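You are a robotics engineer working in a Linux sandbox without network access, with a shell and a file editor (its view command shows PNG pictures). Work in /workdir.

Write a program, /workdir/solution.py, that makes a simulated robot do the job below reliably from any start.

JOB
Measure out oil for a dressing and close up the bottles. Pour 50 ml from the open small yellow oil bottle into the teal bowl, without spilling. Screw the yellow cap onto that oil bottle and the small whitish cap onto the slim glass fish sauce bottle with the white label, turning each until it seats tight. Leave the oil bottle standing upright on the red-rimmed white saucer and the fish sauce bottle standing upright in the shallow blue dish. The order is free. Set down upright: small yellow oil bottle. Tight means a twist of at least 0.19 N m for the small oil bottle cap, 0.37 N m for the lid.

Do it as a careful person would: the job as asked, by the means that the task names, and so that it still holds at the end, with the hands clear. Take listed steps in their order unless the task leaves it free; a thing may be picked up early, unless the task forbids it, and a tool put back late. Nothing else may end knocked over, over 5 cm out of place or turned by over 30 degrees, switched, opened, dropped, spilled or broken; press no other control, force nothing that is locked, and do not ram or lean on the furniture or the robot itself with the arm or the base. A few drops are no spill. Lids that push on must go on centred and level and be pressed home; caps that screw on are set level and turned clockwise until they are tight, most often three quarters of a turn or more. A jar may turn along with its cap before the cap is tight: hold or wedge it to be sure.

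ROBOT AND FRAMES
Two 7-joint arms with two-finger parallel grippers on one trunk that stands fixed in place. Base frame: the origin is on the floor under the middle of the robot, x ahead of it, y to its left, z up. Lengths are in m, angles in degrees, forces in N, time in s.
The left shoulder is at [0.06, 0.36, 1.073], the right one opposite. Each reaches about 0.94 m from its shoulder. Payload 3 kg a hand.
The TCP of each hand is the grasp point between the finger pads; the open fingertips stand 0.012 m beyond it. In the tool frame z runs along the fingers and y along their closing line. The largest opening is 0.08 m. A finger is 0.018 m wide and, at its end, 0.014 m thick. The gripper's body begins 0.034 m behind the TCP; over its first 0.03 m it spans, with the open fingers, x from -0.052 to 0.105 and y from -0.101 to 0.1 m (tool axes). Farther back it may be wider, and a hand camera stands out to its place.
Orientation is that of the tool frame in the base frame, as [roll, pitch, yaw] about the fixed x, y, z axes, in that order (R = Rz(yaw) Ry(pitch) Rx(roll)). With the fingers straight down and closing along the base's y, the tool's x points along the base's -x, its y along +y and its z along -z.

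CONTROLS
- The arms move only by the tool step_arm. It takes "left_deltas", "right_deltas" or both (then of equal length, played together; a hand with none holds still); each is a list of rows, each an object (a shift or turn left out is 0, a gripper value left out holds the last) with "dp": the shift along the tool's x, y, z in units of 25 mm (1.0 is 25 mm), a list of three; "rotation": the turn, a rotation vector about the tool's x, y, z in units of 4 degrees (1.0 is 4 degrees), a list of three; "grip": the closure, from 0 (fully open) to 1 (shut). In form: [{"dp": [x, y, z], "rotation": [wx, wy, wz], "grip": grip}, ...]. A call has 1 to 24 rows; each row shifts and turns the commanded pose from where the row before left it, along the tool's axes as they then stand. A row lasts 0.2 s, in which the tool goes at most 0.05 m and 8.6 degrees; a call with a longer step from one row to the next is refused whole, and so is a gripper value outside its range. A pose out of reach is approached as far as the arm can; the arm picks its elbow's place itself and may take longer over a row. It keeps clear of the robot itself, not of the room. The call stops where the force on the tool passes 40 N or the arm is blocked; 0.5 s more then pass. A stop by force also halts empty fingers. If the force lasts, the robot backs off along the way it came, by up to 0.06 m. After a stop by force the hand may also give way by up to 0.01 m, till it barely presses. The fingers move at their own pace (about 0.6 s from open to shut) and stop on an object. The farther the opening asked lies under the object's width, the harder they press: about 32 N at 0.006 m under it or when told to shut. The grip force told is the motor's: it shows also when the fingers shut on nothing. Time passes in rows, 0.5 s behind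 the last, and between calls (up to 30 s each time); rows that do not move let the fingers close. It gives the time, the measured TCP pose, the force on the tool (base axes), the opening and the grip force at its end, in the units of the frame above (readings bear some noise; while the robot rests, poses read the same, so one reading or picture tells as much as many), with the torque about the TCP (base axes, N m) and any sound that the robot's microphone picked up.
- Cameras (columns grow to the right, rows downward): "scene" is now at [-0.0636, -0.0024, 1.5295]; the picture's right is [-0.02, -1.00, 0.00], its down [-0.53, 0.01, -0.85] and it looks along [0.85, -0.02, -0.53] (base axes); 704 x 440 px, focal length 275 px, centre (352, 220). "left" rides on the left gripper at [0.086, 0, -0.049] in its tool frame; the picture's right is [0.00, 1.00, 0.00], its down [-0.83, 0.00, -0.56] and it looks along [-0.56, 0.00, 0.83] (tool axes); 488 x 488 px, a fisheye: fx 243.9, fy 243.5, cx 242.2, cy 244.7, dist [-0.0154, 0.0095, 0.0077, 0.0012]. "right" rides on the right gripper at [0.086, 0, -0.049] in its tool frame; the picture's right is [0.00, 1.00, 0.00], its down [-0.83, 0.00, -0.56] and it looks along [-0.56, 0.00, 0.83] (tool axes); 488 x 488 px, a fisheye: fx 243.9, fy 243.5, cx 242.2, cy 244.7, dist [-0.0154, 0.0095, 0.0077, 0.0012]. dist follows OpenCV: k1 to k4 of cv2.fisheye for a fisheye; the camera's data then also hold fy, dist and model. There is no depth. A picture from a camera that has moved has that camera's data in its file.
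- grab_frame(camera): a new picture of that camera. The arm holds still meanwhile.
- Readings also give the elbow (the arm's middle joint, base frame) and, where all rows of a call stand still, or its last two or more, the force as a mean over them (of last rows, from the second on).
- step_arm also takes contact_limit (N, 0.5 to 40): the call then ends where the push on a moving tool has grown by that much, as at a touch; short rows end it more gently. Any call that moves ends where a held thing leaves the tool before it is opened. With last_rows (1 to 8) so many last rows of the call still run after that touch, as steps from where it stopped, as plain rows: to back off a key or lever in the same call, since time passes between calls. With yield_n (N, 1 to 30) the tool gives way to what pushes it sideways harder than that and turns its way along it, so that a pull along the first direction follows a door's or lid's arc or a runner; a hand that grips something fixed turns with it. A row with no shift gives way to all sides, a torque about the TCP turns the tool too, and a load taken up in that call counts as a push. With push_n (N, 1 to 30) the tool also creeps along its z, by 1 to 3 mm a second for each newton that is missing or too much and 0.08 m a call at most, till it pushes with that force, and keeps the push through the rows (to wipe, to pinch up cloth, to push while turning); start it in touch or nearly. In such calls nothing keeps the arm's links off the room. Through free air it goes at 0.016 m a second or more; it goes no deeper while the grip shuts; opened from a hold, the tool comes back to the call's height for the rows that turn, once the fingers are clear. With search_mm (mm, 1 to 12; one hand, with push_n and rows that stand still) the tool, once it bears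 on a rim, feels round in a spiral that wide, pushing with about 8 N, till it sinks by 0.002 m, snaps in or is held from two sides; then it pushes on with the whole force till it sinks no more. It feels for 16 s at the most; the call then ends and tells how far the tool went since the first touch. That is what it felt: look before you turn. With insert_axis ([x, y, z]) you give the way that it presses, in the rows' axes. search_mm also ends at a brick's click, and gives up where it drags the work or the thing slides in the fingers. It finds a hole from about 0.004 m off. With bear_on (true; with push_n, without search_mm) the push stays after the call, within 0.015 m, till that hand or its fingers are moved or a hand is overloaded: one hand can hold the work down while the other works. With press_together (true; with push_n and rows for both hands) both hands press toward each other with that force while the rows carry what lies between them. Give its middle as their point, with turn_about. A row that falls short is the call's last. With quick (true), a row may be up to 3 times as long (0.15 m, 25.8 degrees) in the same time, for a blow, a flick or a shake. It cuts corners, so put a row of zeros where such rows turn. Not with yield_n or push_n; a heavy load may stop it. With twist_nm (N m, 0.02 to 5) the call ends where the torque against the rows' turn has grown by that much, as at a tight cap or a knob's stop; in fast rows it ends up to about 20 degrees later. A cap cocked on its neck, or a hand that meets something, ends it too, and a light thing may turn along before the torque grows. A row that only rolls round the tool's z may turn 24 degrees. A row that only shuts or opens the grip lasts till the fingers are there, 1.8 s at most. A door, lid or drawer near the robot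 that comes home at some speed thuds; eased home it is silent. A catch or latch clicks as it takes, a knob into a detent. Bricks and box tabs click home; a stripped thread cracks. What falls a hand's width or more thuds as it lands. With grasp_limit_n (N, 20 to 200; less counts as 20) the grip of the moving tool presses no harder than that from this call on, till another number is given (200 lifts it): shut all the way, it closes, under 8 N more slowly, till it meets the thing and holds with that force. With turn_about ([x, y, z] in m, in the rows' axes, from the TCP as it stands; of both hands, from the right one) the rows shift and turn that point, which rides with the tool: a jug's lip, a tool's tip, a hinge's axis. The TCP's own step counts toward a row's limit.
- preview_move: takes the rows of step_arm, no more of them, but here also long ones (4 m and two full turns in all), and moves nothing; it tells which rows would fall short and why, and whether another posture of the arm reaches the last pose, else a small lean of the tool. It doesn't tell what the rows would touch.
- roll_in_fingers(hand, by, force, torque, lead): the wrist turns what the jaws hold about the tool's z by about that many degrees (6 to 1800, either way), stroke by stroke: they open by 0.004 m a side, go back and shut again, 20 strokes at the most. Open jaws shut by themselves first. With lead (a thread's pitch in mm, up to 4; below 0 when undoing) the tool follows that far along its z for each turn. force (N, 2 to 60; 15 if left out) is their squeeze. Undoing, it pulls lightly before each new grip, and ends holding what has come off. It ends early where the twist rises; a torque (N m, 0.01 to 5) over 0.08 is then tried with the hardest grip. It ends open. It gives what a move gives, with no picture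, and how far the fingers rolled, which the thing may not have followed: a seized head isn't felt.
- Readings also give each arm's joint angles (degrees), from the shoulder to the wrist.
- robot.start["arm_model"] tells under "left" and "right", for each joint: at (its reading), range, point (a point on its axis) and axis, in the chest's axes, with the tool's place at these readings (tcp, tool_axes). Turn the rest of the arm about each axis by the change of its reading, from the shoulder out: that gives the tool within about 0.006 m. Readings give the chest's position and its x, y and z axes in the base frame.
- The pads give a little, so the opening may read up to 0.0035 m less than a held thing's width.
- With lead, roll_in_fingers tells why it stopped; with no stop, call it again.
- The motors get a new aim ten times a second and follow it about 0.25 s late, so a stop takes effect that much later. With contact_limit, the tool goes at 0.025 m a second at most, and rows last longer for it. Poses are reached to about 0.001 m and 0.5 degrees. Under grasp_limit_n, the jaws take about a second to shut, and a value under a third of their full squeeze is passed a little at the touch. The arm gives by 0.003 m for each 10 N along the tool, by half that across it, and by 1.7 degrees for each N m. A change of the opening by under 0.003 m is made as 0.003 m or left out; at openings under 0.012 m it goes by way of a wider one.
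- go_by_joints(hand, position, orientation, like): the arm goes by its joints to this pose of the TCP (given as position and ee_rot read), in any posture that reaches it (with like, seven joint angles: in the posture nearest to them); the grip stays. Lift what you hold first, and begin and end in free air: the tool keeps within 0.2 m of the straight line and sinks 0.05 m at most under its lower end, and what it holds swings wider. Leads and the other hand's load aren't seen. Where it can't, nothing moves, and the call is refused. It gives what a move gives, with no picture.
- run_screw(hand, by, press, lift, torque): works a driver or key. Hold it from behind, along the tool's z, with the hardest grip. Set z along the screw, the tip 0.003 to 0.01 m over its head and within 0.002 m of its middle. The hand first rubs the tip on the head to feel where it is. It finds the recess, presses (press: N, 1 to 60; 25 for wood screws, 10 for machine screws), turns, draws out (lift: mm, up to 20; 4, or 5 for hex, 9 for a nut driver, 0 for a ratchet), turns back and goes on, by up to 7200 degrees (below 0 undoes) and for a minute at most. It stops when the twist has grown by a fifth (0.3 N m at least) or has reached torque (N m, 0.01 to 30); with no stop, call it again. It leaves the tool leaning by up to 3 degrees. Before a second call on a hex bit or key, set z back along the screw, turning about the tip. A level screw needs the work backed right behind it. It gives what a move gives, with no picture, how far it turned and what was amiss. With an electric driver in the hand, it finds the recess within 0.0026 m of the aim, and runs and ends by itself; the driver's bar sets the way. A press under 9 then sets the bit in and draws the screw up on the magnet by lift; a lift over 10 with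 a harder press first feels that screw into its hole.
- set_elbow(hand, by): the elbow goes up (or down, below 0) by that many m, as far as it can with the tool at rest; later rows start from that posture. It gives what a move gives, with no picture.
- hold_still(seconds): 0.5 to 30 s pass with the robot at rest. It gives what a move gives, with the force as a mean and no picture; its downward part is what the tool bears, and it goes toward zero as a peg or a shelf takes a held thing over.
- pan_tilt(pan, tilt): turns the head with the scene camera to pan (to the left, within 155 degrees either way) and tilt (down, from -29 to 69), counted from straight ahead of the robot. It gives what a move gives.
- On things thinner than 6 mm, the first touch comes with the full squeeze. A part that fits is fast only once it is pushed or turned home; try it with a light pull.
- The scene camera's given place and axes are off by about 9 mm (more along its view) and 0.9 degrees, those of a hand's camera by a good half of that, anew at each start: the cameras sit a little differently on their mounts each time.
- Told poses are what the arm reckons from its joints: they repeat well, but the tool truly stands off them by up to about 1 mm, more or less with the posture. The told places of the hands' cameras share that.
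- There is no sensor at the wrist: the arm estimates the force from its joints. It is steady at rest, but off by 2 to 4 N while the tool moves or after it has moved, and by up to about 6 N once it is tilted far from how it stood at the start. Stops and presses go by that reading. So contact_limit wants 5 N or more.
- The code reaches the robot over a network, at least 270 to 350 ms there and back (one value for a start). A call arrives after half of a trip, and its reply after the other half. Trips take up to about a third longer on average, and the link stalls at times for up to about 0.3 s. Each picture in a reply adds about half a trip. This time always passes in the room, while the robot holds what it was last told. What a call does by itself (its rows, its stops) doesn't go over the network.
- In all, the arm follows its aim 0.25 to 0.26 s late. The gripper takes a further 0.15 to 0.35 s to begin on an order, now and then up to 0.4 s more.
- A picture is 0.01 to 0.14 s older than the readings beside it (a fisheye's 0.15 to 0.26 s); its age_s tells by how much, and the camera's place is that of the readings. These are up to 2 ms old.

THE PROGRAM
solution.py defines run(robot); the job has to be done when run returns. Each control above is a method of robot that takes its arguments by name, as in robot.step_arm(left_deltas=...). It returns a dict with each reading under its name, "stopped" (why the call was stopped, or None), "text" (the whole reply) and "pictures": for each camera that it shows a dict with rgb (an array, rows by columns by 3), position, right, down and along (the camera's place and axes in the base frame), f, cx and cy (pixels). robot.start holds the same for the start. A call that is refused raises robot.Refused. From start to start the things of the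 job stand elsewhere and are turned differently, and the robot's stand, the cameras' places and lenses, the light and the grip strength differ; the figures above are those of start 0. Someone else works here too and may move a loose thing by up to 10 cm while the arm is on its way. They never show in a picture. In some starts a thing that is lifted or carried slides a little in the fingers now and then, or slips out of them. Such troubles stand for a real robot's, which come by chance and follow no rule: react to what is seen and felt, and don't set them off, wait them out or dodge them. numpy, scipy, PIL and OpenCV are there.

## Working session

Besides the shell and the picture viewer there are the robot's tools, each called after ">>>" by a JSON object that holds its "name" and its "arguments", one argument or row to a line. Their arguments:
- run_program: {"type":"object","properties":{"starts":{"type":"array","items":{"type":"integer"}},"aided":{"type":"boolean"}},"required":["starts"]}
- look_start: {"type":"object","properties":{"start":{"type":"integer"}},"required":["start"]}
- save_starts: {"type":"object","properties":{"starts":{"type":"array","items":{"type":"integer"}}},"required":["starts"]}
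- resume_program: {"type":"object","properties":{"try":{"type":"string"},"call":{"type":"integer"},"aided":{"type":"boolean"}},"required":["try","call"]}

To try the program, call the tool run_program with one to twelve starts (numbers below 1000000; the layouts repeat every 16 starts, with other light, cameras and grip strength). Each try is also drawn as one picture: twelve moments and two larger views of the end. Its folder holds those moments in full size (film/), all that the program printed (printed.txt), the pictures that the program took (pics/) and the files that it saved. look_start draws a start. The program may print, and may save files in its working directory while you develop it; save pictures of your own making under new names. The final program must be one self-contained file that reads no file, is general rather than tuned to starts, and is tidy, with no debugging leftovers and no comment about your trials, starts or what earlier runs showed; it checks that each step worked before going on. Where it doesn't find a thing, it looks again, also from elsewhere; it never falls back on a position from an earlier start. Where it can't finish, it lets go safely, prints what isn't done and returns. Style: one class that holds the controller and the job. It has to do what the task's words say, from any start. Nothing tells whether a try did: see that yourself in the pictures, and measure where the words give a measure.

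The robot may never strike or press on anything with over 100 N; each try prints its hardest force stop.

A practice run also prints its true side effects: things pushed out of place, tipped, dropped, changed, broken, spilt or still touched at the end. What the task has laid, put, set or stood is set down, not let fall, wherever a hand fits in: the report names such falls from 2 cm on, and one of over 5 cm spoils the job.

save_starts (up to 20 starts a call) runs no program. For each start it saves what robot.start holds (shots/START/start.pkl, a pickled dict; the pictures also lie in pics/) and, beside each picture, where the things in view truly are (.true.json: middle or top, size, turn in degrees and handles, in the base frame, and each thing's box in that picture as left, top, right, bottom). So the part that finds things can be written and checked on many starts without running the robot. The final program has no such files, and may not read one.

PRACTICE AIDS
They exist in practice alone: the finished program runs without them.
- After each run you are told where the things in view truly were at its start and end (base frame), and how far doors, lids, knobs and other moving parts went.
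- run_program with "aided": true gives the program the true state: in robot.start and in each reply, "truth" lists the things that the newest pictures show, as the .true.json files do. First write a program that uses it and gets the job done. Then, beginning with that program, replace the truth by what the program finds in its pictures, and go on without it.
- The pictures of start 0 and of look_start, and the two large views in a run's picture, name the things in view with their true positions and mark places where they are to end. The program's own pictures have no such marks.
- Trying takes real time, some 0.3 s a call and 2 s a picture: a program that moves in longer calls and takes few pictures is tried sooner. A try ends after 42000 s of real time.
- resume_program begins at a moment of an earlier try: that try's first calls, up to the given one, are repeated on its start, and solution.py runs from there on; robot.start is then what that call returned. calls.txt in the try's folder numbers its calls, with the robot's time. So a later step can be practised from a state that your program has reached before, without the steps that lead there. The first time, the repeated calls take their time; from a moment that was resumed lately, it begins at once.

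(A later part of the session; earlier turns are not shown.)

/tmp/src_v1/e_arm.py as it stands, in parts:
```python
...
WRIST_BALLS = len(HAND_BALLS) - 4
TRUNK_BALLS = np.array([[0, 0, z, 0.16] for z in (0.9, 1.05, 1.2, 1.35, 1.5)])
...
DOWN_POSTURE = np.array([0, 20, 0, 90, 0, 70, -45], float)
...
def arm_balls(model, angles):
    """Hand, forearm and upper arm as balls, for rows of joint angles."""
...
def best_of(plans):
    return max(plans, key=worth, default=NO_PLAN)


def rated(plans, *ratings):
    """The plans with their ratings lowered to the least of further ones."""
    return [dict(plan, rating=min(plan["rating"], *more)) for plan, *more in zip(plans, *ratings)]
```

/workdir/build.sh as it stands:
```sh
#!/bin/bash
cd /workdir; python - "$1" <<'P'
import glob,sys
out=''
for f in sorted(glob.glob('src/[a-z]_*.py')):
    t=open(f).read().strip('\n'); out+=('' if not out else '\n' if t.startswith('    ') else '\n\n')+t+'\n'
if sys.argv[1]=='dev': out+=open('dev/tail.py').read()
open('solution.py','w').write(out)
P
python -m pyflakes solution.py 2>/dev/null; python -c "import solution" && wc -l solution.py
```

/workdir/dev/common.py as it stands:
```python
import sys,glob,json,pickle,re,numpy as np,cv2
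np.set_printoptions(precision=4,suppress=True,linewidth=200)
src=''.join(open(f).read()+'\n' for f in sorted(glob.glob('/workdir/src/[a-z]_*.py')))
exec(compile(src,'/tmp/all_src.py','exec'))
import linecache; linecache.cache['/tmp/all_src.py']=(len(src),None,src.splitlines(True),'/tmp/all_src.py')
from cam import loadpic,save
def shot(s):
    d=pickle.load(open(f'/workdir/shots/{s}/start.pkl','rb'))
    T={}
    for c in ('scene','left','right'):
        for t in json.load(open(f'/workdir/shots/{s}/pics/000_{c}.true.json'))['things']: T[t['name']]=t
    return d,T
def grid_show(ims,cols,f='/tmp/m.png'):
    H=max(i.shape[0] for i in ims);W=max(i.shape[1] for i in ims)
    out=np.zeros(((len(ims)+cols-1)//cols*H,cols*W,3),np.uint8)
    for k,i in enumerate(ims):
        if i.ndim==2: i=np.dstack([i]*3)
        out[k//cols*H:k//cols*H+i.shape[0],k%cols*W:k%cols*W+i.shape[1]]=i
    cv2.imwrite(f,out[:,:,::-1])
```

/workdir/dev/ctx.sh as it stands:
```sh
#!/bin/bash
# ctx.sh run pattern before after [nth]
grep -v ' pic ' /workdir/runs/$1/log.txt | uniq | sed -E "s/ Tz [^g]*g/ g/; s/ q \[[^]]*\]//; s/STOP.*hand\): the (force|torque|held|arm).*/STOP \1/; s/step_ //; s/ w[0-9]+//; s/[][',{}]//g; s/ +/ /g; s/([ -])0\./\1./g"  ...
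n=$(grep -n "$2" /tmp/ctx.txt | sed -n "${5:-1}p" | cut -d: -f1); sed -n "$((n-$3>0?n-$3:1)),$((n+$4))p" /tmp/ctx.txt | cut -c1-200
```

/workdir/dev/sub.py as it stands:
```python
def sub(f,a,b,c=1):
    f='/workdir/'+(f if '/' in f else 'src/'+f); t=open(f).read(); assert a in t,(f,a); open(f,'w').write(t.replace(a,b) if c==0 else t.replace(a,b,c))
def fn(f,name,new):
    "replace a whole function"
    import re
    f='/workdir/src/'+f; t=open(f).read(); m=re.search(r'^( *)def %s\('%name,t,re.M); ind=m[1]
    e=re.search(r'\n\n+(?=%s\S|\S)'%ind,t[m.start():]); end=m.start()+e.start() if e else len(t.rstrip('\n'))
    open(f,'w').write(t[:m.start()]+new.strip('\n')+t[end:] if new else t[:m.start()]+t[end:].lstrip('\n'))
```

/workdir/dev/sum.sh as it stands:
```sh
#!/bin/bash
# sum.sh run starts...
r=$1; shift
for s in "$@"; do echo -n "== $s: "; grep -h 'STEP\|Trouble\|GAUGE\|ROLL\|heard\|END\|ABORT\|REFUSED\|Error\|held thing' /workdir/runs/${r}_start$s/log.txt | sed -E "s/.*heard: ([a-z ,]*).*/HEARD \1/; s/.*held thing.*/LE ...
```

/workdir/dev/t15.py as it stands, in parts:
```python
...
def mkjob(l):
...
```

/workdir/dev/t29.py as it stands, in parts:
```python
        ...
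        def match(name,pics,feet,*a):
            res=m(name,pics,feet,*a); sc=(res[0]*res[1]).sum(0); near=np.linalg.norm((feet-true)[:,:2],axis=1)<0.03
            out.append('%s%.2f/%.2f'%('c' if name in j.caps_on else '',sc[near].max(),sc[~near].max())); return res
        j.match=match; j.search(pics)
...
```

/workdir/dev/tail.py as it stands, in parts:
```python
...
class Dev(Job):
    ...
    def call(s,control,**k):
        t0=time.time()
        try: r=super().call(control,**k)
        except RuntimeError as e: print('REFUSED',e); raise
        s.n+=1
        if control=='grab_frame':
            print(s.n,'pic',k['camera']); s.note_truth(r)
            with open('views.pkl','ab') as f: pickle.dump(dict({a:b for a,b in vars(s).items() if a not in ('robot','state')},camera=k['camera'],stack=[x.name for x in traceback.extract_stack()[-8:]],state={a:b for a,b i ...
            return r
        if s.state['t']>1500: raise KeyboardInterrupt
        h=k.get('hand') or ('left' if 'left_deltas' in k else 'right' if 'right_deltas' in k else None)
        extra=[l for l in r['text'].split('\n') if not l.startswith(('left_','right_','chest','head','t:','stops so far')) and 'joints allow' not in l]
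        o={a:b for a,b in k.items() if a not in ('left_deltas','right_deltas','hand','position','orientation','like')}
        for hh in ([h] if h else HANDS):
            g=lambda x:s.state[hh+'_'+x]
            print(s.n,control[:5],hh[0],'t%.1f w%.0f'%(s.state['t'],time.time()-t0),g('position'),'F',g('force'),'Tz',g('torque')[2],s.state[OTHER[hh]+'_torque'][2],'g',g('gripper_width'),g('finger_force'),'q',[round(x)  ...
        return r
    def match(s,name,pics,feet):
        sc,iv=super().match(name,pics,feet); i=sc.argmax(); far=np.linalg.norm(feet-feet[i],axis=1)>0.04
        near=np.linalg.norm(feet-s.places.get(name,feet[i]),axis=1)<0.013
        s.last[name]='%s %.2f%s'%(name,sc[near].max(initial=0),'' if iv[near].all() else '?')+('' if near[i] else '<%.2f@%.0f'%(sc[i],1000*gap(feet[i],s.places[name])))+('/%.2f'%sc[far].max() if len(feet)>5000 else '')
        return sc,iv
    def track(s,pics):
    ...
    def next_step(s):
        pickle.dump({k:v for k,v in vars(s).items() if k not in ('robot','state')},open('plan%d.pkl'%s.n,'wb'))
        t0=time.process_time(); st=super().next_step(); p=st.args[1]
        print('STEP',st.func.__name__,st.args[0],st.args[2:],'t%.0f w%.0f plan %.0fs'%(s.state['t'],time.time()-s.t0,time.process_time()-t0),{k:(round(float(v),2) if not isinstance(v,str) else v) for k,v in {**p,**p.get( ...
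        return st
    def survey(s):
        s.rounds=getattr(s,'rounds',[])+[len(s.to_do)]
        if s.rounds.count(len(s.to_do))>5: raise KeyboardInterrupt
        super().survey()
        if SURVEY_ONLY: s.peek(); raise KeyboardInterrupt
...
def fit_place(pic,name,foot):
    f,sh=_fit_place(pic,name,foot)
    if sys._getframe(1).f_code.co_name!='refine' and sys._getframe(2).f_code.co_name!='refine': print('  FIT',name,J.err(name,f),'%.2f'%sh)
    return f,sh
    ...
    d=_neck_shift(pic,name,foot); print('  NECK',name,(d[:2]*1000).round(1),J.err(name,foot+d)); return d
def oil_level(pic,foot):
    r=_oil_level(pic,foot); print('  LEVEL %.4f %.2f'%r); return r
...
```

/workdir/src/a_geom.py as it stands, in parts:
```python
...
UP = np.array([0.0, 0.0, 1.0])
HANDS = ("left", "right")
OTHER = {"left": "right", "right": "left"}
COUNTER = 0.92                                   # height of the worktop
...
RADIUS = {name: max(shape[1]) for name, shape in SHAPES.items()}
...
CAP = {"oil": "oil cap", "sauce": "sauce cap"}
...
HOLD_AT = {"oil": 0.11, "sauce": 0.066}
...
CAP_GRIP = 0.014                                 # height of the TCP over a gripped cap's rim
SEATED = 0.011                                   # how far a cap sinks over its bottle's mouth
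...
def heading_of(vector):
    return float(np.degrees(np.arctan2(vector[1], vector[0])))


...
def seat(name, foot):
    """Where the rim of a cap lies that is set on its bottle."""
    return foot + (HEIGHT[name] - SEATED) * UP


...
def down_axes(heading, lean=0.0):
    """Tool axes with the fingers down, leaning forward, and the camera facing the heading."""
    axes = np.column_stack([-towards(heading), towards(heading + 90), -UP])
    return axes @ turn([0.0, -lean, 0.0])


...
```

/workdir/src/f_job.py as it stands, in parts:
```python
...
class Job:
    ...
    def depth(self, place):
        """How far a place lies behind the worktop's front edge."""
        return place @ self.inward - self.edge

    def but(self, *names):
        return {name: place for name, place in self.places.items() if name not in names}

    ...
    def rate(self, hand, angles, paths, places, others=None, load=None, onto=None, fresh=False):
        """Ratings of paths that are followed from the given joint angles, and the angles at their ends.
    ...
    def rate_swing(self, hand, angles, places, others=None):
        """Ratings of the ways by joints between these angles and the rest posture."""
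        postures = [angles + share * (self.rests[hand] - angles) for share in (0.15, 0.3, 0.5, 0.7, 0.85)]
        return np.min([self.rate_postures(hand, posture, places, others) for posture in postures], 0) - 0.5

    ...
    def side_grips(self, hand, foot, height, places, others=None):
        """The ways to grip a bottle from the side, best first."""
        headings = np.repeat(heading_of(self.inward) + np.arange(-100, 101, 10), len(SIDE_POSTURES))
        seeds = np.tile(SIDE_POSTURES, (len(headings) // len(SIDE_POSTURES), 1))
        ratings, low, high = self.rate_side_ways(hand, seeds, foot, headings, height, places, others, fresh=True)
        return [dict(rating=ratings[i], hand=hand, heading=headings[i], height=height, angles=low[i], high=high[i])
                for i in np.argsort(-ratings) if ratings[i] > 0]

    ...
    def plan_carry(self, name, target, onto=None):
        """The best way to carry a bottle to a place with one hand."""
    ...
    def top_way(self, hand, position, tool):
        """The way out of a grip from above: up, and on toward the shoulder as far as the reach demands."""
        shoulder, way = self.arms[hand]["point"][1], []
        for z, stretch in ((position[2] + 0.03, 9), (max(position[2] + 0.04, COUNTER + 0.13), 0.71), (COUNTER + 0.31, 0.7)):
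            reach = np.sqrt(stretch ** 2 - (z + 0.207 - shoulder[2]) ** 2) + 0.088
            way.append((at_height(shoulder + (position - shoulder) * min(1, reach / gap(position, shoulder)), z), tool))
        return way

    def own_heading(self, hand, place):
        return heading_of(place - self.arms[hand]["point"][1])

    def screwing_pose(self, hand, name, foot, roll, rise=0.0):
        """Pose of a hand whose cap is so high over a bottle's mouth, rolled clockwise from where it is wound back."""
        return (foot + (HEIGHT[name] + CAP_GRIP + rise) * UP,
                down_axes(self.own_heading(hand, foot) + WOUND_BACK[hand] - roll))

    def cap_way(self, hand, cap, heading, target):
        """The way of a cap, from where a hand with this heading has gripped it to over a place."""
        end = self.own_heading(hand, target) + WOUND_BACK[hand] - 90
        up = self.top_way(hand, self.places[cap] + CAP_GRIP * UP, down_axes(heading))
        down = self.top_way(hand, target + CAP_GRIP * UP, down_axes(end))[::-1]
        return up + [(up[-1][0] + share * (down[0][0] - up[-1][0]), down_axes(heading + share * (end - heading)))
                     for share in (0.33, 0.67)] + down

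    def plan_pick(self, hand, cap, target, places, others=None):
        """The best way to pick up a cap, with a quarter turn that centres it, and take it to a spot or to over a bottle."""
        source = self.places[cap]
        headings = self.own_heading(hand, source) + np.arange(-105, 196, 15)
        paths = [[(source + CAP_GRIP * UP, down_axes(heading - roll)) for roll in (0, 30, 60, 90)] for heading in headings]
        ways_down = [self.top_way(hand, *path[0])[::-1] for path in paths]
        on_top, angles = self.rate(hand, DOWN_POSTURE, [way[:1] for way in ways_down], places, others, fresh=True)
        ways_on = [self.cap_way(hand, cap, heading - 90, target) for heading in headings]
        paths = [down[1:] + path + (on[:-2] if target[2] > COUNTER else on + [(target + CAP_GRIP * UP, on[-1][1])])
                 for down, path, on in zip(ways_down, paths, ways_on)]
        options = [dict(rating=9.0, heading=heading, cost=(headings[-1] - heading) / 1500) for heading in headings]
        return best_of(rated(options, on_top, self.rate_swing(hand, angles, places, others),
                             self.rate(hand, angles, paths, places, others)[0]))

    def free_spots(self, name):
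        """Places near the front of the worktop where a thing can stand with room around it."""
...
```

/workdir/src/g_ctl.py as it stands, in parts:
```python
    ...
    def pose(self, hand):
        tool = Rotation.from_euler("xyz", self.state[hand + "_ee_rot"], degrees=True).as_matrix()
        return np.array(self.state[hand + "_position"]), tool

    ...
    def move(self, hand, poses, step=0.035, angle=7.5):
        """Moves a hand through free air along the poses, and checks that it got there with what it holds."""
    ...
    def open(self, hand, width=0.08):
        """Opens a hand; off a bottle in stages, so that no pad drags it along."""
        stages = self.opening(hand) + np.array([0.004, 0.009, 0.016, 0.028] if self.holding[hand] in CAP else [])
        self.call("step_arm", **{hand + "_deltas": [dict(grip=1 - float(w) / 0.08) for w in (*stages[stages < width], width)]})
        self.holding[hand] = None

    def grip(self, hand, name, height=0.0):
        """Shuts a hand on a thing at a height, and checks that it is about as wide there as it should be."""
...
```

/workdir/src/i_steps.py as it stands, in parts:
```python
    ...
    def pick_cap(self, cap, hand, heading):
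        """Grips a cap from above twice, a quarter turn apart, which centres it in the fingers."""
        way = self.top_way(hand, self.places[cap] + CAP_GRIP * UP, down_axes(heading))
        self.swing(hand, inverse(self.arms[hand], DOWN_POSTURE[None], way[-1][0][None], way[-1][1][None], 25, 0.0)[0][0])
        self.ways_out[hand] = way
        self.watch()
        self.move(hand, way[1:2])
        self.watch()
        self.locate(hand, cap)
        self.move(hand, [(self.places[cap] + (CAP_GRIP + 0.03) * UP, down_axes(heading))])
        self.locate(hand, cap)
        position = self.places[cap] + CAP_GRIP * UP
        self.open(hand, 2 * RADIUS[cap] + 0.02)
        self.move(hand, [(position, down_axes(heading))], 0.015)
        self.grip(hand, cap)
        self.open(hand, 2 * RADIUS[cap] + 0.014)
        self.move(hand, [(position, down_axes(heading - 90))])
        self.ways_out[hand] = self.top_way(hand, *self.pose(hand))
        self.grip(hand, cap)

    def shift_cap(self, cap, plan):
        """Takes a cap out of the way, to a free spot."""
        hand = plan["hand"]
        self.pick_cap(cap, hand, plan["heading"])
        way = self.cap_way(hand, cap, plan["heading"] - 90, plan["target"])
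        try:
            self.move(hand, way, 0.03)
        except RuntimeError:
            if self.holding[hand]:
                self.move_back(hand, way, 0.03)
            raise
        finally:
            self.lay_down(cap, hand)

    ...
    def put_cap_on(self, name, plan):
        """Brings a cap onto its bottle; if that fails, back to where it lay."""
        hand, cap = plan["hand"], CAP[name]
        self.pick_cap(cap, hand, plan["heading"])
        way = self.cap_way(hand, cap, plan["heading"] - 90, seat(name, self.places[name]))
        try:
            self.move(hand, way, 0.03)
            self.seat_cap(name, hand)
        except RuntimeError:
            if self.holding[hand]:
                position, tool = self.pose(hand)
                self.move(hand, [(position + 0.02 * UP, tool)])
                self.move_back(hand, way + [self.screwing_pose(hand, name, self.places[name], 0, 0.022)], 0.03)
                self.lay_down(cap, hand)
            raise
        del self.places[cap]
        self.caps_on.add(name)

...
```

```bash
cd /workdir/dev && cat > x.py <<'E'
from t15 import *
j=mkjob(13); al=np.cross(UP,j.inward); u0=j.places['oil cap']@al
uv=lambda p:(round(100*j.depth(p)),round(100*(p@al-u0)))
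del j.places['oil cap']; j.places['oil']=j.places['saucer']+.004*UP
name='sauce'; places=j.but(name); spots=[s for s in j.free_spots(name) if uv(s) in ((5,-10),(5,-4),(8,-10),(8,2))]
for hand in HANDS:
    paths = [j.top_way(hand, *j.screwing_pose(hand, name, spot, 90, -SEATED))[::-1] + [j.screwing_pose(hand, name, spot, roll, -SEATED) for roll in (45, 0, 60, 120, 180, 240)] for spot in spots]
    ratings, angles = j.rate(hand, DOWN_POSTURE, paths, places, TRUNK_BALLS, fresh=True)
    for r,s,a in zip(ratings,spots,angles):
        if r>0:
            arm=arm_balls(j.arms[hand], a[None])[0, WRIST_BALLS:]
            G=j.side_grips(OTHER[hand],s,HOLD_AT[name],places,arm)[:5]
            pp=lambda o:j.plan_pick(hand,CAP[name],seat(name,s),j.but(CAP[name])|{name:s},o)['rating']
            print(hand,uv(s),'%.1f'%r,'pick %.2f'%pp(TRUNK_BALLS),['%.1f/%.2f'%(g['rating'],pp(arm_balls(j.arms[OTHER[hand]],g['angles'][None])[0])) for g in G],'carry %.2f'%j.plan_carry(name,s)['rating'])
for h in HANDS: print(h,[(round(g['heading']-heading_of(j.inward)),round(g['rating'],1),round(g['angles'][4])) for g in j.side_grips(h,j.places[name],.13,places)],'\n   ',[(round(g['heading']-heading_of(j.inward)),round(g['rating'],1),round(g['angles'][4])) for g in j.side_grips(h,spots[0],.13,places)])
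E
python x.py | sed 's/np.float64//g'
```

```text
left (5, -10) 1.6 pick -0.03 ['0.7/-0.46', '0.6/-0.50', '0.4/-0.36', '0.2/-0.73'] carry 1.47
left (5, -4) 1.6 pick -0.03 ['0.8/-0.78', '0.6/-0.79', '0.2/-0.90'] carry 1.47
left (8, -10) 1.6 pick -0.03 ['0.5/-0.69', '0.3/-0.68', '0.2/-1.00', '0.1/-0.63'] carry 1.38
left (8, 2) 1.6 pick -0.03 ['0.8/-1.19', '0.5/-1.25', '0.1/-1.27', '0.1/-1.32'] carry 1.46
right (5, -10) 1.3 pick 0.03 ['1.6/0.03', '1.6/0.03', '0.9/0.03', '0.9/0.03', '0.7/0.03'] carry 1.47
right (5, -4) 1.3 pick 0.03 ['1.6/0.03', '1.3/0.03', '1.3/0.03', '1.3/0.03', '1.0/0.03'] carry 1.47
right (8, -10) 1.3 pick 0.03 ['1.6/0.03', '1.1/0.03', '1.0/0.03', '0.3/0.03', '0.3/0.03'] carry 1.38
left [(-80, (1.5), 125), (-70, (1.4), 138), (-90, (1.1), 113), (-100, (0.8), 104), (-60, (0.4), 153), (-30, (0.4), -154), (-20, (0.1), -139)] 
    [(-70, (1.6), 117), (-60, (1.6), 130), (0, (1.3), -137), (-50, (1.0), 144), (10, (0.9), -124), (20, (0.5), -112), (-10, (0.5), -152), (-80, (0.5), 107), (30, (0.2), -102), (-40, (0.1), 159), (40, (0.0), -93)]
right [(100, (1.6), 79), (90, (1.6), 86), (80, (1.6), 95), (70, (1.6), 105), (-30, (1.2), -109), (60, (1.1), 117), (-90, (1.1), -62), (-80, (1.1), -68), (-20, (1.0), -121), (-40, (1.0), -98), (-50, (0.9), -89), (-70, (0.9), -74), (-60, (0.9), -81), (50, (0.7), 130), (-10, (0.6), -135), (40, (0.4), 145), (0, (0.4), -150), (-100, (0.1), -58)] 
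    [(70, (1.3), 130), (80, (1.0), 118), (60, (1.0), 144), (10, (1.0), -137), (90, (0.8), 107), (100, (0.7), 98), (0, (0.6), -124), (20, (0.6), -151), (-10, (0.2), -112), (50, (0.0), 160)]
```

```bash
cd /workdir/dev && cat > x.py <<'E'
from sub import *
fn('f_job.py','plan_pick','''
    def plan_pick(self, hand, cap, target, places, others=None):
        """The best way to pick up a cap and take it to a spot, or with a quarter turn that centres it to over a bottle."""
        source, to_bottle = self.places[cap], target[2] > COUNTER + 0.1
        headings, rolls = self.own_heading(hand, source) + np.arange(-105, 196, 15), (0, 30, 60, 90) if to_bottle else (0,)
        paths = [[(source + CAP_GRIP * UP, down_axes(heading - roll)) for roll in rolls] for heading in headings]
        ways_down = [self.top_way(hand, *path[0])[::-1] for path in paths]
        on_top, angles = self.rate(hand, DOWN_POSTURE, [way[:1] for way in ways_down], places, others, fresh=True)
        ways_on = [self.cap_way(hand, cap, heading - rolls[-1], target) for heading in headings]
        paths = [down[1:] + path + (on[:-2] if to_bottle else on + [(target + CAP_GRIP * UP, on[-1][1])])
                 for down, path, on in zip(ways_down, paths, ways_on)]
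        options = [dict(rating=9.0, heading=heading, cost=(headings[-1] - heading) / 1500) for heading in headings]
        return best_of(rated(options, on_top, self.rate_swing(hand, angles, places, others),
                             self.rate(hand, angles, paths, places, others)[0]))
''')
sub('i_steps.py','"""Grips a cap from above twice, a quarter turn apart, which centres it in the fingers."""','"""Grips a cap from above."""')
sub('i_steps.py','''        position = self.places[cap] + CAP_GRIP * UP
        self.open(hand, 2 * RADIUS[cap] + 0.02)
        self.move(hand, [(position, down_axes(heading))], 0.015)
        self.grip(hand, cap)
        self.open(hand, 2 * RADIUS[cap] + 0.014)
        self.move(hand, [(position, down_axes(heading - 90))])
        self.ways_out[hand] = self.top_way(hand, *self.pose(hand))
        self.grip(hand, cap)
''','''        self.grip_cap(cap, hand, heading, 0.02)

    def grip_cap(self, cap, hand, heading, play):
        """Brings the fingers round a cap on the worktop, with so much play, and shuts them."""
        self.open(hand, 2 * RADIUS[cap] + play)
        self.move(hand, [(self.places[cap] + CAP_GRIP * UP, down_axes(heading))], 0.015)
        self.ways_out[hand] = self.top_way(hand, *self.pose(hand))
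        self.grip(hand, cap)
''')
sub('i_steps.py','self.cap_way(hand, cap, plan["heading"] - 90, plan["target"])','self.cap_way(hand, cap, plan["heading"], plan["target"])')
sub('i_steps.py','''        """Brings a cap onto its bottle; if that fails, back to where it lay."""''','''        """Centres a cap in the fingers by a second grip, and brings it onto its bottle; if that fails, back to where it lay."""''')
sub('i_steps.py','''        way = self.cap_way(hand, cap, plan["heading"] - 90, seat(''','''        self.grip_cap(cap, hand, plan["heading"] - 90, 0.014)
        way = self.cap_way(hand, cap, plan["heading"] - 90, seat(''')
E
python x.py; time ./par.sh t15.py 13 11 10 0 1 2 3 4 5 6 7 8 9 12 14 15
```

```text
13 |pour l 1.23|MV oc l 1.06|MV o l 1.06|cap o l 1.06|put o l 1.10|MV s r .64|MV sc r .64|cap s r .90|put s r 1.46 90s
10 |pour l .61|MV s l .79|MV o l .79|cap o l .79|MV s l .79|put o l .79|MV sc l .89|MV s l .89|cap s l .89|put s l 1.60 48s
1 |pour l 1.41|cap s r .82|put s r 1.60|MV o l 1.10|cap o l 1.10|put o l 1.10 6s
3 |pour l 1.60|MV o l 1.10|cap o l 1.10|put o l .85|MV s r 1.10|cap s r 1.10|put s r 1.60 6s
5 |pour l 1.52|MV o l .58|cap o l .58|put o l 1.10|MV s l 1.03|cap s r 1.03|put s r 1.34 14s
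7 |pour l 1.17|cap o l .87|put o l 1.10|MV s r 1.10|cap s r 1.10|put s r 1.30 6s
9 |pour l .89|MV s l 1.10|cap s r 1.10|put s r 1.14|MV o l 1.10|cap o l 1.10|put o l 1.10 17s
14 |pour l .93|cap o l .61|put o l 1.10|MV s l 1.09|cap s r 1.09|put s r 1.60 9s
11 |pour l .61|MV o l .61|cap o l .75|MV s l .56|MV sc l .56|MV s l .69|cap s l .69|MV s l .72|MV o l .75|put s l .75|put o l .19 49s
0 |pour l 1.35|MV o l 1.07|cap o l 1.07|put o l 1.10|MV s r .80|cap s r .80|put s l 1.60 13s
2 |pour l 1.30|MV s l .79|cap s r .79|put s r 1.47|MV o l 1.08|cap o l 1.08|put o l 1.10 9s
4 |MV s l 1.09|cap s r 1.09|put s r 1.60|pour r .61|MV o l 1.10|cap o l 1.10|put o l 1.10 10s
6 |cap s r 1.00|put s r 1.60|pour l 1.23|MV o l 1.10|cap o l 1.10|put o l 1.10 5s
8 |pour l 1.44|MV o l .59|cap o l .59|put o l 1.10|MV s l 1.10|cap s r 1.10|put s r 1.25 21s
12 |pour l .87|MV o l .92|cap o l .92|put o l .72|MV s r 1.07|cap s r 1.07|put s r 1.60 7s
15 |MV s r .80|cap s r .80|pour l .86|put s r 1.60|MV o l 1.10|cap o l 1.10|put o l 1.10 7s
real	3m23.191s
user	5m27.883s
sys	0m1.993s
```

```bash
cd /workdir/dev && cat > x.py <<'E'
from sub import *
T='dev/tail.py'
sub(T,'''        sc,iv=super().match(name,pics,feet); i=sc.argmax()''','''        res=super().match(name,pics,feet); sc=(res[0]*res[1]).sum(0); iv=res[2]; i=sc.argmax()''')
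sub(T,"return sc,iv","return res")
sub(T,"st=super().next_step(); p=st.args[1]","st=p=super().next_step()")
sub(T,"st.func.__name__,st.args[0],st.args[2:],","p['step'].__name__,p['name'],p.get('onto') or '',p['hand'][0],")
sub(T,"{**p,**p.get('grip',{})}","{**p.get('grip',{}),**p}")
sub(T,"len(s.to_do))>5","len(s.to_do))>8")
sub(T,"if s.state['t']>1500:","if s.state['t']>2000 or time.time()-s.t0>8500:")
sub(T,"'refine'","'note'",0)
sub(T,"def oil_level(pic,foot):","""_slide=cap_slide
def cap_slide(pic,cap):
    r=_slide(pic,cap); print('  SLIDE %.1f'%(1000*r)); return r
def oil_level(pic,foot):""")
E
python x.py; cd .. && ./build.sh dev
```

```text
1679 solution.py
```

>>> {"name": "run_program", "arguments": {
  "starts": [1,2,4,5,10,11,12,13,14,15,19,23],
  "aided": true
}}

```text
start 1: the program ran to its end; ended at 557 s after 407 calls; force stops 0; side effects: small oil tipped; spilled 302 ml or g; cheese bowl was pushed out of place; small oil was dropped, not set down; something was spilt; picture: runs/015_start1/film.png
truly, at the start (base frame, m): fish sauce bottle middle [0.623, -0.043, 1.004], turned 110.0 degrees; shallow dish middle [0.687, -0.32, 0.935], turned 140.0 degrees; small oil bottle middle [0.835, 0.169, 1.043], turned 11.0 degrees; cheese bowl middle [0.844, -0.04, 0.948], turned -95.0 degrees; saucer middle [0.843, 0.361, 0.927], turned -127.0 degrees
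truly, at the end (base frame, m): fish sauce bottle middle [0.688, -0.319, 1.008], turned 116.0 degrees; shallow dish middle [0.687, -0.32, 0.935], turned 140.0 degrees; small oil bottle middle [0.872, 0.036, 0.954], turned 5.0 degrees; cheese bowl middle [0.847, -0.355, 0.948], turned 57.0 degrees; saucer middle [0.843, 0.361, 0.927], turned -127.0 degrees; lid middle [0.688, -0.319, 1.087], turned 142.0 degrees
truly, parts that move: blender pulse button slides from 0 (shut) to 4 (open) mm: -0 at the start, -0 to -0 on the way, -0 at the end; back left burner knob turns from 0 (shut) to 180 (open) degrees: 0 at the start, 0 to 0 on the way, 0 at the end; front left burner knob turns from 0 (shut) to 180 (open) degrees: 0 at the start, 0 to 0 on the way, 0 at the end; oven knob turns from 0 (shut) to 240 (open) degrees: 0 at the start, 0 to 0 on the way, 0 at the end
-0 pouroil capoil standoil

start 2: the program ran to its end; ended at 452 s after 334 calls; force stops 0; side effects: none; picture: runs/015_start2/film.png
truly, at the start (base frame, m): fish sauce bottle middle [0.633, -0.029, 1.004], turned 2.0 degrees; shallow dish middle [0.818, -0.28, 0.935], turned 66.0 degrees; small oil bottle middle [0.817, 0.15, 1.043], turned 25.0 degrees; cheese bowl middle [0.802, -0.024, 0.948], turned -131.0 degrees; saucer middle [0.733, 0.399, 0.927], turned 85.0 degrees; lid middle [0.674, -0.112, 0.929], turned -92.0 degrees; small oil bottle cap middle [0.727, 0.217, 0.927], turned -92.0 degrees
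truly, at the end (base frame, m): fish sauce bottle middle [0.633, -0.029, 1.004], turned 2.0 degrees; shallow dish middle [0.818, -0.28, 0.935], turned 66.0 degrees; small oil bottle middle [0.836, 0.113, 1.043], turned 10.0 degrees; cheese bowl middle [0.802, -0.024, 0.948], turned -131.0 degrees; saucer middle [0.733, 0.399, 0.927], turned 85.0 degrees
-2 pouroil capoil standoil capsauce standsauce

start 4: the program ran to its end; ended at 665 s after 478 calls; force stops 0; side effects: none; picture: runs/015_start4/film.png
truly, at the start (base frame, m): fish sauce bottle middle [0.625, -0.229, 1.004], turned -83.0 degrees; shallow dish middle [0.814, -0.201, 0.935], turned 130.0 degrees; small oil bottle middle [0.787, 0.186, 1.043], turned -78.0 degrees; cheese bowl middle [0.807, 0.047, 0.948], turned -86.0 degrees; saucer middle [0.624, 0.559, 0.927], turned 38.0 degrees; small oil bottle cap middle [0.662, 0.231, 0.927], turned -86.0 degrees; tall tub lid middle [0.998, 0.167, 1.196], turned -86.0 degrees; lid middle [0.648, -0.101, 0.929], turned -86.0 degrees; small blue glass middle [0.999, 0.283, 1.514], turned -86.0 degrees
truly, at the end (base frame, m): fish sauce bottle middle [0.623, 0.04, 1.004], turned -86.0 degrees; shallow dish middle [0.814, -0.201, 0.935], turned 130.0 degrees; small oil bottle middle [0.81, 0.162, 1.043], turned -82.0 degrees; cheese bowl middle [0.807, 0.047, 0.948], turned -86.0 degrees; saucer middle [0.624, 0.559, 0.927], turned 38.0 degrees
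truly, parts that move: igniter button slides from 0 (shut) to 4 (open) mm: -0 at the start, -0 to -0 on the way, -0 at the end; back left burner knob turns from 0 (shut) to 180 (open) degrees: 0 at the start, 0 to 0 on the way, 0 at the end; front left burner knob turns from 0 (shut) to 180 (open) degrees: 0 at the start, 0 to 0 on the way, 0 at the end
-4 pouroil capoil standoil standsauce

start 5: the program ran to its end; ended at 465 s after 358 calls; force stops 0; side effects: none; picture: runs/015_start5/film.png
truly, at the start (base frame, m): fish sauce bottle middle [0.621, -0.296, 1.004], turned 97.0 degrees; shallow dish middle [0.797, -0.278, 0.935], turned -83.0 degrees; small oil bottle middle [0.666, 0.057, 1.043], turned -161.0 degrees; cheese bowl middle [0.836, 0.071, 0.948], turned 0.0 degrees; saucer middle [0.832, 0.481, 0.927], turned -64.0 degrees
truly, at the end (base frame, m): fish sauce bottle middle [0.621, -0.296, 1.004], turned 97.0 degrees; shallow dish middle [0.797, -0.278, 0.935], turned -83.0 degrees; small oil bottle middle [0.73, 0.066, 1.043], turned -167.0 degrees; cheese bowl middle [0.836, 0.071, 0.948], turned 0.0 degrees; saucer middle [0.832, 0.481, 0.927], turned -64.0 degrees
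0 pouroil capoil standoil capsauce standsauce

start 10: the program ran to its end; ended at 335 s after 265 calls; force stops 0; side effects: none; picture: runs/015_start10/film.png
truly, at the start (base frame, m): fish sauce bottle middle [0.568, 0.352, 1.004], turned -53.0 degrees; shallow dish middle [0.759, 0.218, 0.935], turned -89.0 degrees; small oil bottle middle [0.581, 0.652, 1.043], turned -55.0 degrees; cheese bowl middle [0.721, 0.509, 0.948], turned 35.0 degrees; saucer middle [0.497, 0.948, 0.927], turned -34.0 degrees
truly, at the end (base frame, m): fish sauce bottle middle [0.568, 0.352, 1.004], turned -53.0 degrees; shallow dish middle [0.759, 0.218, 0.935], turned -89.0 degrees; small oil bottle middle [0.574, 0.654, 1.043], turned -48.0 degrees; cheese bowl middle [0.721, 0.509, 0.948], turned 35.0 degrees; saucer middle [0.497, 0.948, 0.927], turned -34.0 degrees; small oil bottle cap middle [0.466, 0.614, 0.927], turned -51.0 degrees
1 pouroil capoil standoil capsauce standsauce

start 11: the program ran to its end; ended at 690 s after 446 calls; force stops 8, the hardest at 66 N; side effects: small oil tipped; spilled 359 ml or g; cheese bowl was pushed out of place; something was spilt; picture: runs/015_start11/film.png
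truly, at the start (base frame, m): fish sauce bottle middle [0.509, 0.324, 1.004], turned -96.0 degrees; shallow dish middle [0.798, 0.268, 0.935], turned -128.0 degrees; small oil bottle middle [0.49, 0.625, 1.043], turned -9.0 degrees; cheese bowl middle [0.655, 0.391, 0.948], turned 121.0 degrees; saucer middle [0.49, 0.842, 0.927], turned -64.0 degrees
truly, at the end (base frame, m): fish sauce bottle middle [0.647, 0.15, 1.004], turned -115.0 degrees; shallow dish middle [0.799, 0.268, 0.935], turned -128.0 degrees; small oil bottle middle [0.683, 0.372, 0.953], turned 9.0 degrees; cheese bowl middle [0.665, 0.56, 0.948], turned 93.0 degrees; saucer middle [0.49, 0.842, 0.927], turned -64.0 degrees; small blue glass middle [0.629, 0.802, 1.514], turned -50.0 degrees; wine glass middle [0.55, 0.88, 1.575], turned -50.0 degrees; tall tub lid middle [0.696, 0.709, 1.196], turned -50.0 degrees; mug middle [0.687, 0.692, 1.541], turned 120.0 degrees; small oil bottle cap middle [0.385, 0.564, 0.927], turned -50.0 degrees
truly, parts that move: back left burner knob turns from 0 (shut) to 180 (open) degrees: 0 at the start, 0 to 0 on the way, 0 at the end; front left burner knob turns from 0 (shut) to 180 (open) degrees: 0 at the start, 0 to 0 on the way, 0 at the end; oven knob turns from 0 (shut) to 240 (open) degrees: 0 at the start, 0 to 0 on the way, 0 at the end; igniter button slides from 0 (shut) to 4 (open) mm: -0 at the start, -0 to -0 on the way, -0 at the end
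0 pouroil capoil standoil standsauce

start 12: the program ran to its end; ended at 376 s after 285 calls; force stops 0; side effects: none; picture: runs/015_start12/film.png
truly, at the start (base frame, m): fish sauce bottle middle [0.692, 0.032, 1.004], turned 142.0 degrees; shallow dish middle [0.76, -0.235, 0.935], turned 16.0 degrees; small oil bottle middle [0.665, 0.138, 1.043], turned 145.0 degrees; cheese bowl middle [0.797, 0.063, 0.948], turned -86.0 degrees; saucer middle [0.861, 0.402, 0.927], turned -8.0 degrees; lid middle [0.636, -0.083, 0.929], turned -86.0 degrees; small oil bottle cap middle [0.655, 0.249, 0.927], turned -86.0 degrees
truly, at the end (base frame, m): fish sauce bottle middle [0.692, 0.032, 1.004], turned 142.0 degrees; shallow dish middle [0.76, -0.235, 0.935], turned 16.0 degrees; small oil bottle middle [0.686, 0.127, 1.043], turned 134.0 degrees; cheese bowl middle [0.797, 0.063, 0.948], turned -86.0 degrees; saucer middle [0.861, 0.402, 0.927], turned -8.0 degrees
-0 pouroil capoil standoil capsauce standsauce

start 13: the program ran to its end; ended at 611 s after 380 calls; force stops 0; side effects: small oil tipped; small oil/cap on the floor; spilled 312 ml or g; something was spilt; picture: runs/015_start13/film.png
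truly, at the start (base frame, m): fish sauce bottle middle [0.586, -0.214, 1.004], turned 2.0 degrees; shallow dish middle [0.763, -0.315, 0.935], turned 21.0 degrees; small oil bottle middle [0.785, 0.052, 1.043], turned 4.0 degrees; cheese bowl middle [0.69, -0.082, 0.948], turned 154.0 degrees; saucer middle [0.671, 0.412, 0.927], turned 165.0 degrees
truly, at the end (base frame, m): fish sauce bottle middle [0.764, -0.312, 1.008], turned -7.0 degrees; shallow dish middle [0.763, -0.315, 0.935], turned 21.0 degrees; small oil bottle middle [0.733, 0.14, 0.954], turned 36.0 degrees; cheese bowl middle [0.69, -0.082, 0.948], turned 154.0 degrees; saucer middle [0.671, 0.412, 0.927], turned 165.0 degrees; lid middle [0.764, -0.312, 1.087], turned -26.0 degrees
truly, parts that move: igniter button slides from 0 (shut) to 4 (open) mm: -0 at the start, -0 to -0 on the way, -0 at the end; back left burner knob turns from 0 (shut) to 180 (open) degrees: 0 at the start, 0 to 0 on the way, 0 at the end; front left burner knob turns from 0 (shut) to 180 (open) degrees: 0 at the start, 0 to 0 on the way, 0 at the end
0 pouroil capoil standoil

start 14: the program ran to its end; ended at 327 s after 263 calls; force stops 0; side effects: none; picture: runs/015_start14/film.png
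truly, at the start (base frame, m): fish sauce bottle middle [0.588, -0.081, 1.004], turned -93.0 degrees; shallow dish middle [0.79, -0.104, 0.935], turned 71.0 degrees; small oil bottle middle [0.568, 0.171, 1.043], turned -42.0 degrees; cheese bowl middle [0.771, 0.144, 0.948], turned -83.0 degrees; saucer middle [0.803, 0.613, 0.927], turned 43.0 degrees; lid middle [0.618, -0.011, 0.929], turned -83.0 degrees
truly, at the end (base frame, m): fish sauce bottle middle [0.588, -0.081, 1.004], turned -93.0 degrees; shallow dish middle [0.79, -0.104, 0.935], turned 71.0 degrees; small oil bottle middle [0.568, 0.175, 1.043], turned -55.0 degrees; cheese bowl middle [0.771, 0.144, 0.948], turned -83.0 degrees; saucer middle [0.803, 0.613, 0.927], turned 43.0 degrees
0 pouroil capoil standoil capsauce standsauce

start 15: the program ran to its end; ended at 624 s after 445 calls; force stops 0; side effects: small oil tipped; spilled 183 ml or g; cheese bowl was pushed out of place; small oil was dropped, not set down; something was spilt; picture: runs/015_start15/film.png
truly, at the start (base frame, m): fish sauce bottle middle [0.659, 0.118, 1.004], turned -73.0 degrees; shallow dish middle [0.828, -0.122, 0.935], turned -170.0 degrees; small oil bottle middle [0.793, 0.232, 1.043], turned -61.0 degrees; cheese bowl middle [0.858, 0.06, 0.948], turned 17.0 degrees; saucer middle [0.705, 0.454, 0.927], turned 27.0 degrees; lid middle [0.691, -0.065, 0.929], turned -84.0 degrees; small oil bottle cap middle [0.699, 0.268, 0.927], turned -84.0 degrees
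truly, at the end (base frame, m): fish sauce bottle middle [0.824, -0.133, 1.008], turned -71.0 degrees; shallow dish middle [0.82, -0.139, 0.935], turned -179.0 degrees; small oil bottle middle [0.79, 0.144, 0.954], turned 138.0 degrees; cheese bowl middle [0.883, -0.029, 0.948], turned 12.0 degrees; saucer middle [0.705, 0.454, 0.927], turned 27.0 degrees
truly, parts that move: igniter button slides from 0 (shut) to 4 (open) mm: -0 at the start, -0 to -0 on the way, -0 at the end; back left burner knob turns from 0 (shut) to 180 (open) degrees: 0 at the start, 0 to 0 on the way, 0 at the end; front left burner knob turns from 0 (shut) to 180 (open) degrees: 0 at the start, 0 to 0 on the way, 0 at the end
0 pouroil capoil standoil

start 19: the program ran to its end; ended at 867 s after 565 calls; force stops 0; side effects: small oil tipped; cheese bowl tipped; spilled 261 ml or g; cheese bowl was pushed out of place; something was spilt; picture: runs/015_start19/film.png
truly, at the start (base frame, m): fish sauce bottle middle [0.815, -0.049, 1.004], turned -98.0 degrees; shallow dish middle [0.888, -0.236, 0.935], turned -27.0 degrees; small oil bottle middle [0.687, 0.14, 1.043], turned 96.0 degrees; cheese bowl middle [0.86, 0.06, 0.948], turned -84.0 degrees; saucer middle [0.924, 0.457, 0.927], turned 115.0 degrees
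truly, at the end (base frame, m): fish sauce bottle middle [0.705, -0.043, 1.004], turned -111.0 degrees; shallow dish middle [0.888, -0.236, 0.935], turned -27.0 degrees; small oil bottle middle [0.745, 0.102, 0.954], turned -148.0 degrees; cheese bowl middle [0.947, 0.034, 0.966], turned -80.0 degrees; saucer middle [0.924, 0.457, 0.927], turned 115.0 degrees
truly, parts that move: back left burner knob turns from 0 (shut) to 180 (open) degrees: 0 at the start, 0 to 0 on the way, 0 at the end; front left burner knob turns from 0 (shut) to 180 (open) degrees: 0 at the start, 0 to 0 on the way, 0 at the end; oven knob turns from 0 (shut) to 240 (open) degrees: 0 at the start, 0 to 0 on the way, 0 at the end; igniter button slides from 0 (shut) to 4 (open) mm: -0 at the start, -0 to -0 on the way, -0 at the end
-1 pouroil capoil standoil standsauce

start 23: the program ran to its end; ended at 309 s after 255 calls; force stops 0; side effects: none; picture: runs/015_start23/film.png
truly, at the start (base frame, m): fish sauce bottle middle [0.657, -0.108, 1.004], turned -85.0 degrees; shallow dish middle [0.797, -0.151, 0.935], turned 32.0 degrees; small oil bottle middle [0.603, 0.101, 1.043], turned -62.0 degrees; cheese bowl middle [0.749, 0.055, 0.948], turned -80.0 degrees; saucer middle [0.74, 0.592, 0.927], turned -158.0 degrees; lid middle [0.618, -0.061, 0.929], turned -88.0 degrees; small oil bottle cap middle [0.644, 0.27, 0.927], turned -88.0 degrees
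truly, at the end (base frame, m): fish sauce bottle middle [0.657, -0.108, 1.004], turned -85.0 degrees; shallow dish middle [0.797, -0.151, 0.935], turned 32.0 degrees; small oil bottle middle [0.587, 0.104, 1.043], turned -70.0 degrees; cheese bowl middle [0.749, 0.055, 0.948], turned -80.0 degrees; saucer middle [0.74, 0.592, 0.927], turned -158.0 degrees
0 pouroil capoil standoil capsauce standsauce
```

```bash
cd /workdir/dev; ./sum.sh 015 1 2 14 23 | cut -c1-120 | head -50; ./ctx.sh 015_start14 "Trouble" 28 2
```

```text
== 1:   pour oil  l t9 r1.4 G0.0 LEFT-TOOL LEFT-TOOL
 pour oil  l t69 r1.4 T:the oil bottle is no longer
 pour oil  l t86 r1.42 G-0.2 LEFT-TOOL T:the left hand missed the oil bottle.
 pour oil  l t121 r1.42 G-0.2 LEFT-TOOL T:the left hand missed the oil bottle.
 pour oil  l t156 r1.42 G-0.2 T:the left hand missed the oil bottle.
 pour oil  l t192 r1.42 G-0.2 T:the left hand missed the oil bottle.
 pour oil  l t226 r1.41 G-0.2 LEFT-TOOL T:the oil bottle slipped out of the left hand.
 cap sauce  r t295 r0.83 R226 R32! R2!
 carry sauce dish r t424 r1.6 T:not found: oil. T:not found: oil. T:not found: oil. END t557 w4368 
== 2:   pour oil  l t8 r1.23 G0.0 T:the oil bottle is no longer
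 pour oil  l t78 r1.23 G-1.1 LEFT-TOOL T:the oil bottle slipped out of the left hand.
 pour oil  l t157 r1.17 G-0.4 T:the oil bottle slipped out of the left hand.
 pour oil  l t235 r1.16 G-1.2 T:the left hand missed the oil bottle.
 pour oil  l t269 r1.23 G-1.2 G-1.7 T:the left hand missed the oil bottle.
 pour oil  l t344 r1.22 G-1.7 T:the left hand missed the oil bottle.
 pour oil  l t380 r1.21 G-1.7 T:the left hand missed the oil bottle.
 pour oil  l t416 r1.22 G-1.7 T:the left hand missed the oil bottle. ABORT END t452 w3109 
== 14:   pour oil  l t8 r0.97 G0.0 G0.3 T:the left hand missed the oil bottle.
 pour oil  l t84 r0.94 G0.3 T:the left hand missed the oil bottle.
 pour oil  l t119 r0.93 G0.3 T:the left hand missed the oil bottle.
 pour oil  l t154 r0.92 G0.3 T:the left hand missed the oil bottle.
 pour oil  l t188 r0.92 G0.3 T:the left hand missed the oil bottle.
 pour oil  l t222 r0.91 G0.3 T:the left hand missed the oil bottle.
 pour oil  l t257 r0.91 G0.3 T:the left hand missed the oil bottle.
 pour oil  l t292 r0.91 G0.3 T:the left hand missed the oil bottle. ABORT END t327 w1857 
== 23:   pour oil  l t9 r1.17 G0.0 T:the oil bottle slid in the fingers.
 pour oil  l t70 r1.18 G0.0 T:the left hand missed the oil bottle.
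 pour oil  l t104 r1.05 G0.0 T:the left hand missed the oil bottle.
 pour oil  l t138 r1.05 G0.0 T:the left hand missed the oil bottle.
 pour oil  l t172 r1.05 G0.0 T:the left hand missed the oil bottle.
 pour oil  l t206 r1.05 G0.0 T:the left hand missed the oil bottle.
 pour oil  l t240 r1.04 G0.0 T:the left hand missed the oil bottle.
 pour oil  l t274 r1.04 G0.0 T:the left hand missed the oil bottle. ABORT END t308 w1488 
32 l t38.9 .5638 .1704 1.0594 F 1.4 1.0 -8.3 g .0664 11.2 
 INHAND oil 22. . 3. 0 .0
 INHAND oil 22. . 3. 0 .0
 LIE 67.3 -.8 2.9 1. -.006 -.02 .84
36 l t42.4 .6161 .1912 1.0481 F -.9 1.4 -6.7 g .0664 10.7 
 INHAND oil 22. . 3. 0 .0
 INHAND oil 22. . 3. 0 .0
 LIE 66.9 -.8 2.6 1. -.003 -.015 .87
40 l t48.8 .6176 .1897 1.0155 F 1.9 2.3 -3.2 g .0667 7.6 
 INHAND oil 20. -1. 2. 52 71.9
 INHAND oil 20. -1. 2. 52 71.9
 LIE 70. . 3. 1. . . .00
44 l t54.7 .6178 .1909 1.0165 F 1.1 2.9 -4.2 g .0656 4.6 
45 l t59.7 .5645 .1704 1.0594 F 1.2 2.4 -6.4 g .0656 3.8 
46 l t60.9 .5644 .1705 1.05 F -.4 1.1 -6.4 g .0656 3.7 
47 l t64.1 .5644 .1705 1.0323 F 1.1 1.8 -5.9 g .0656 3.9 contact_limit: 7 STOP force
48 l t65.5 .5643 .1705 1.0322 F .8 2.3 -7.5 g .0656 3.5 contact_limit: 7 STOP force
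49 l t67.5 .5645 .1703 1.0322 F .1 3.3 -2.1 g .0794 .1 
50 l t69.1 .5196 .1566 1.0319 F 1.4 2.4 -1.0 g .0794 .0 
51 l t70.1 .5235 .1588 1.02 F 1.0 .8 -2.8 g .0794 .1 
 TRUTH MOVED oil .637 .186 1.021 .57 .172 1.043 0
 FIT oil -1.3 .1 .80
 LEVEL .1451 .16
GAUGE 509.4 poured .3 gain .70 (509.68643583414206 34.0)
53 l t71.9 .5215 .1565 1.0201 F -.4 1.9 -2.5 g .0794 .1 
 FIT oil -1. -.2 .80
55 l t74.1 .5664 .171 1.0198 F -.1 1.6 -2.0 g .0794 .1 
56 l t75.8 .5662 .1707 1.0201 F -.2 1.7 -1.3 g .0651 4.4 grasp_limit_n: 20 
Trouble: the left hand missed the oil bottle.
57 l t77.2 .5662 .1707 1.0201 F -.2 1.6 -1.8 g .0799 .0 
58 l t80.7 .481 .1453 1.31 F .5 1.5 -2.2 g .0799 .1 
```

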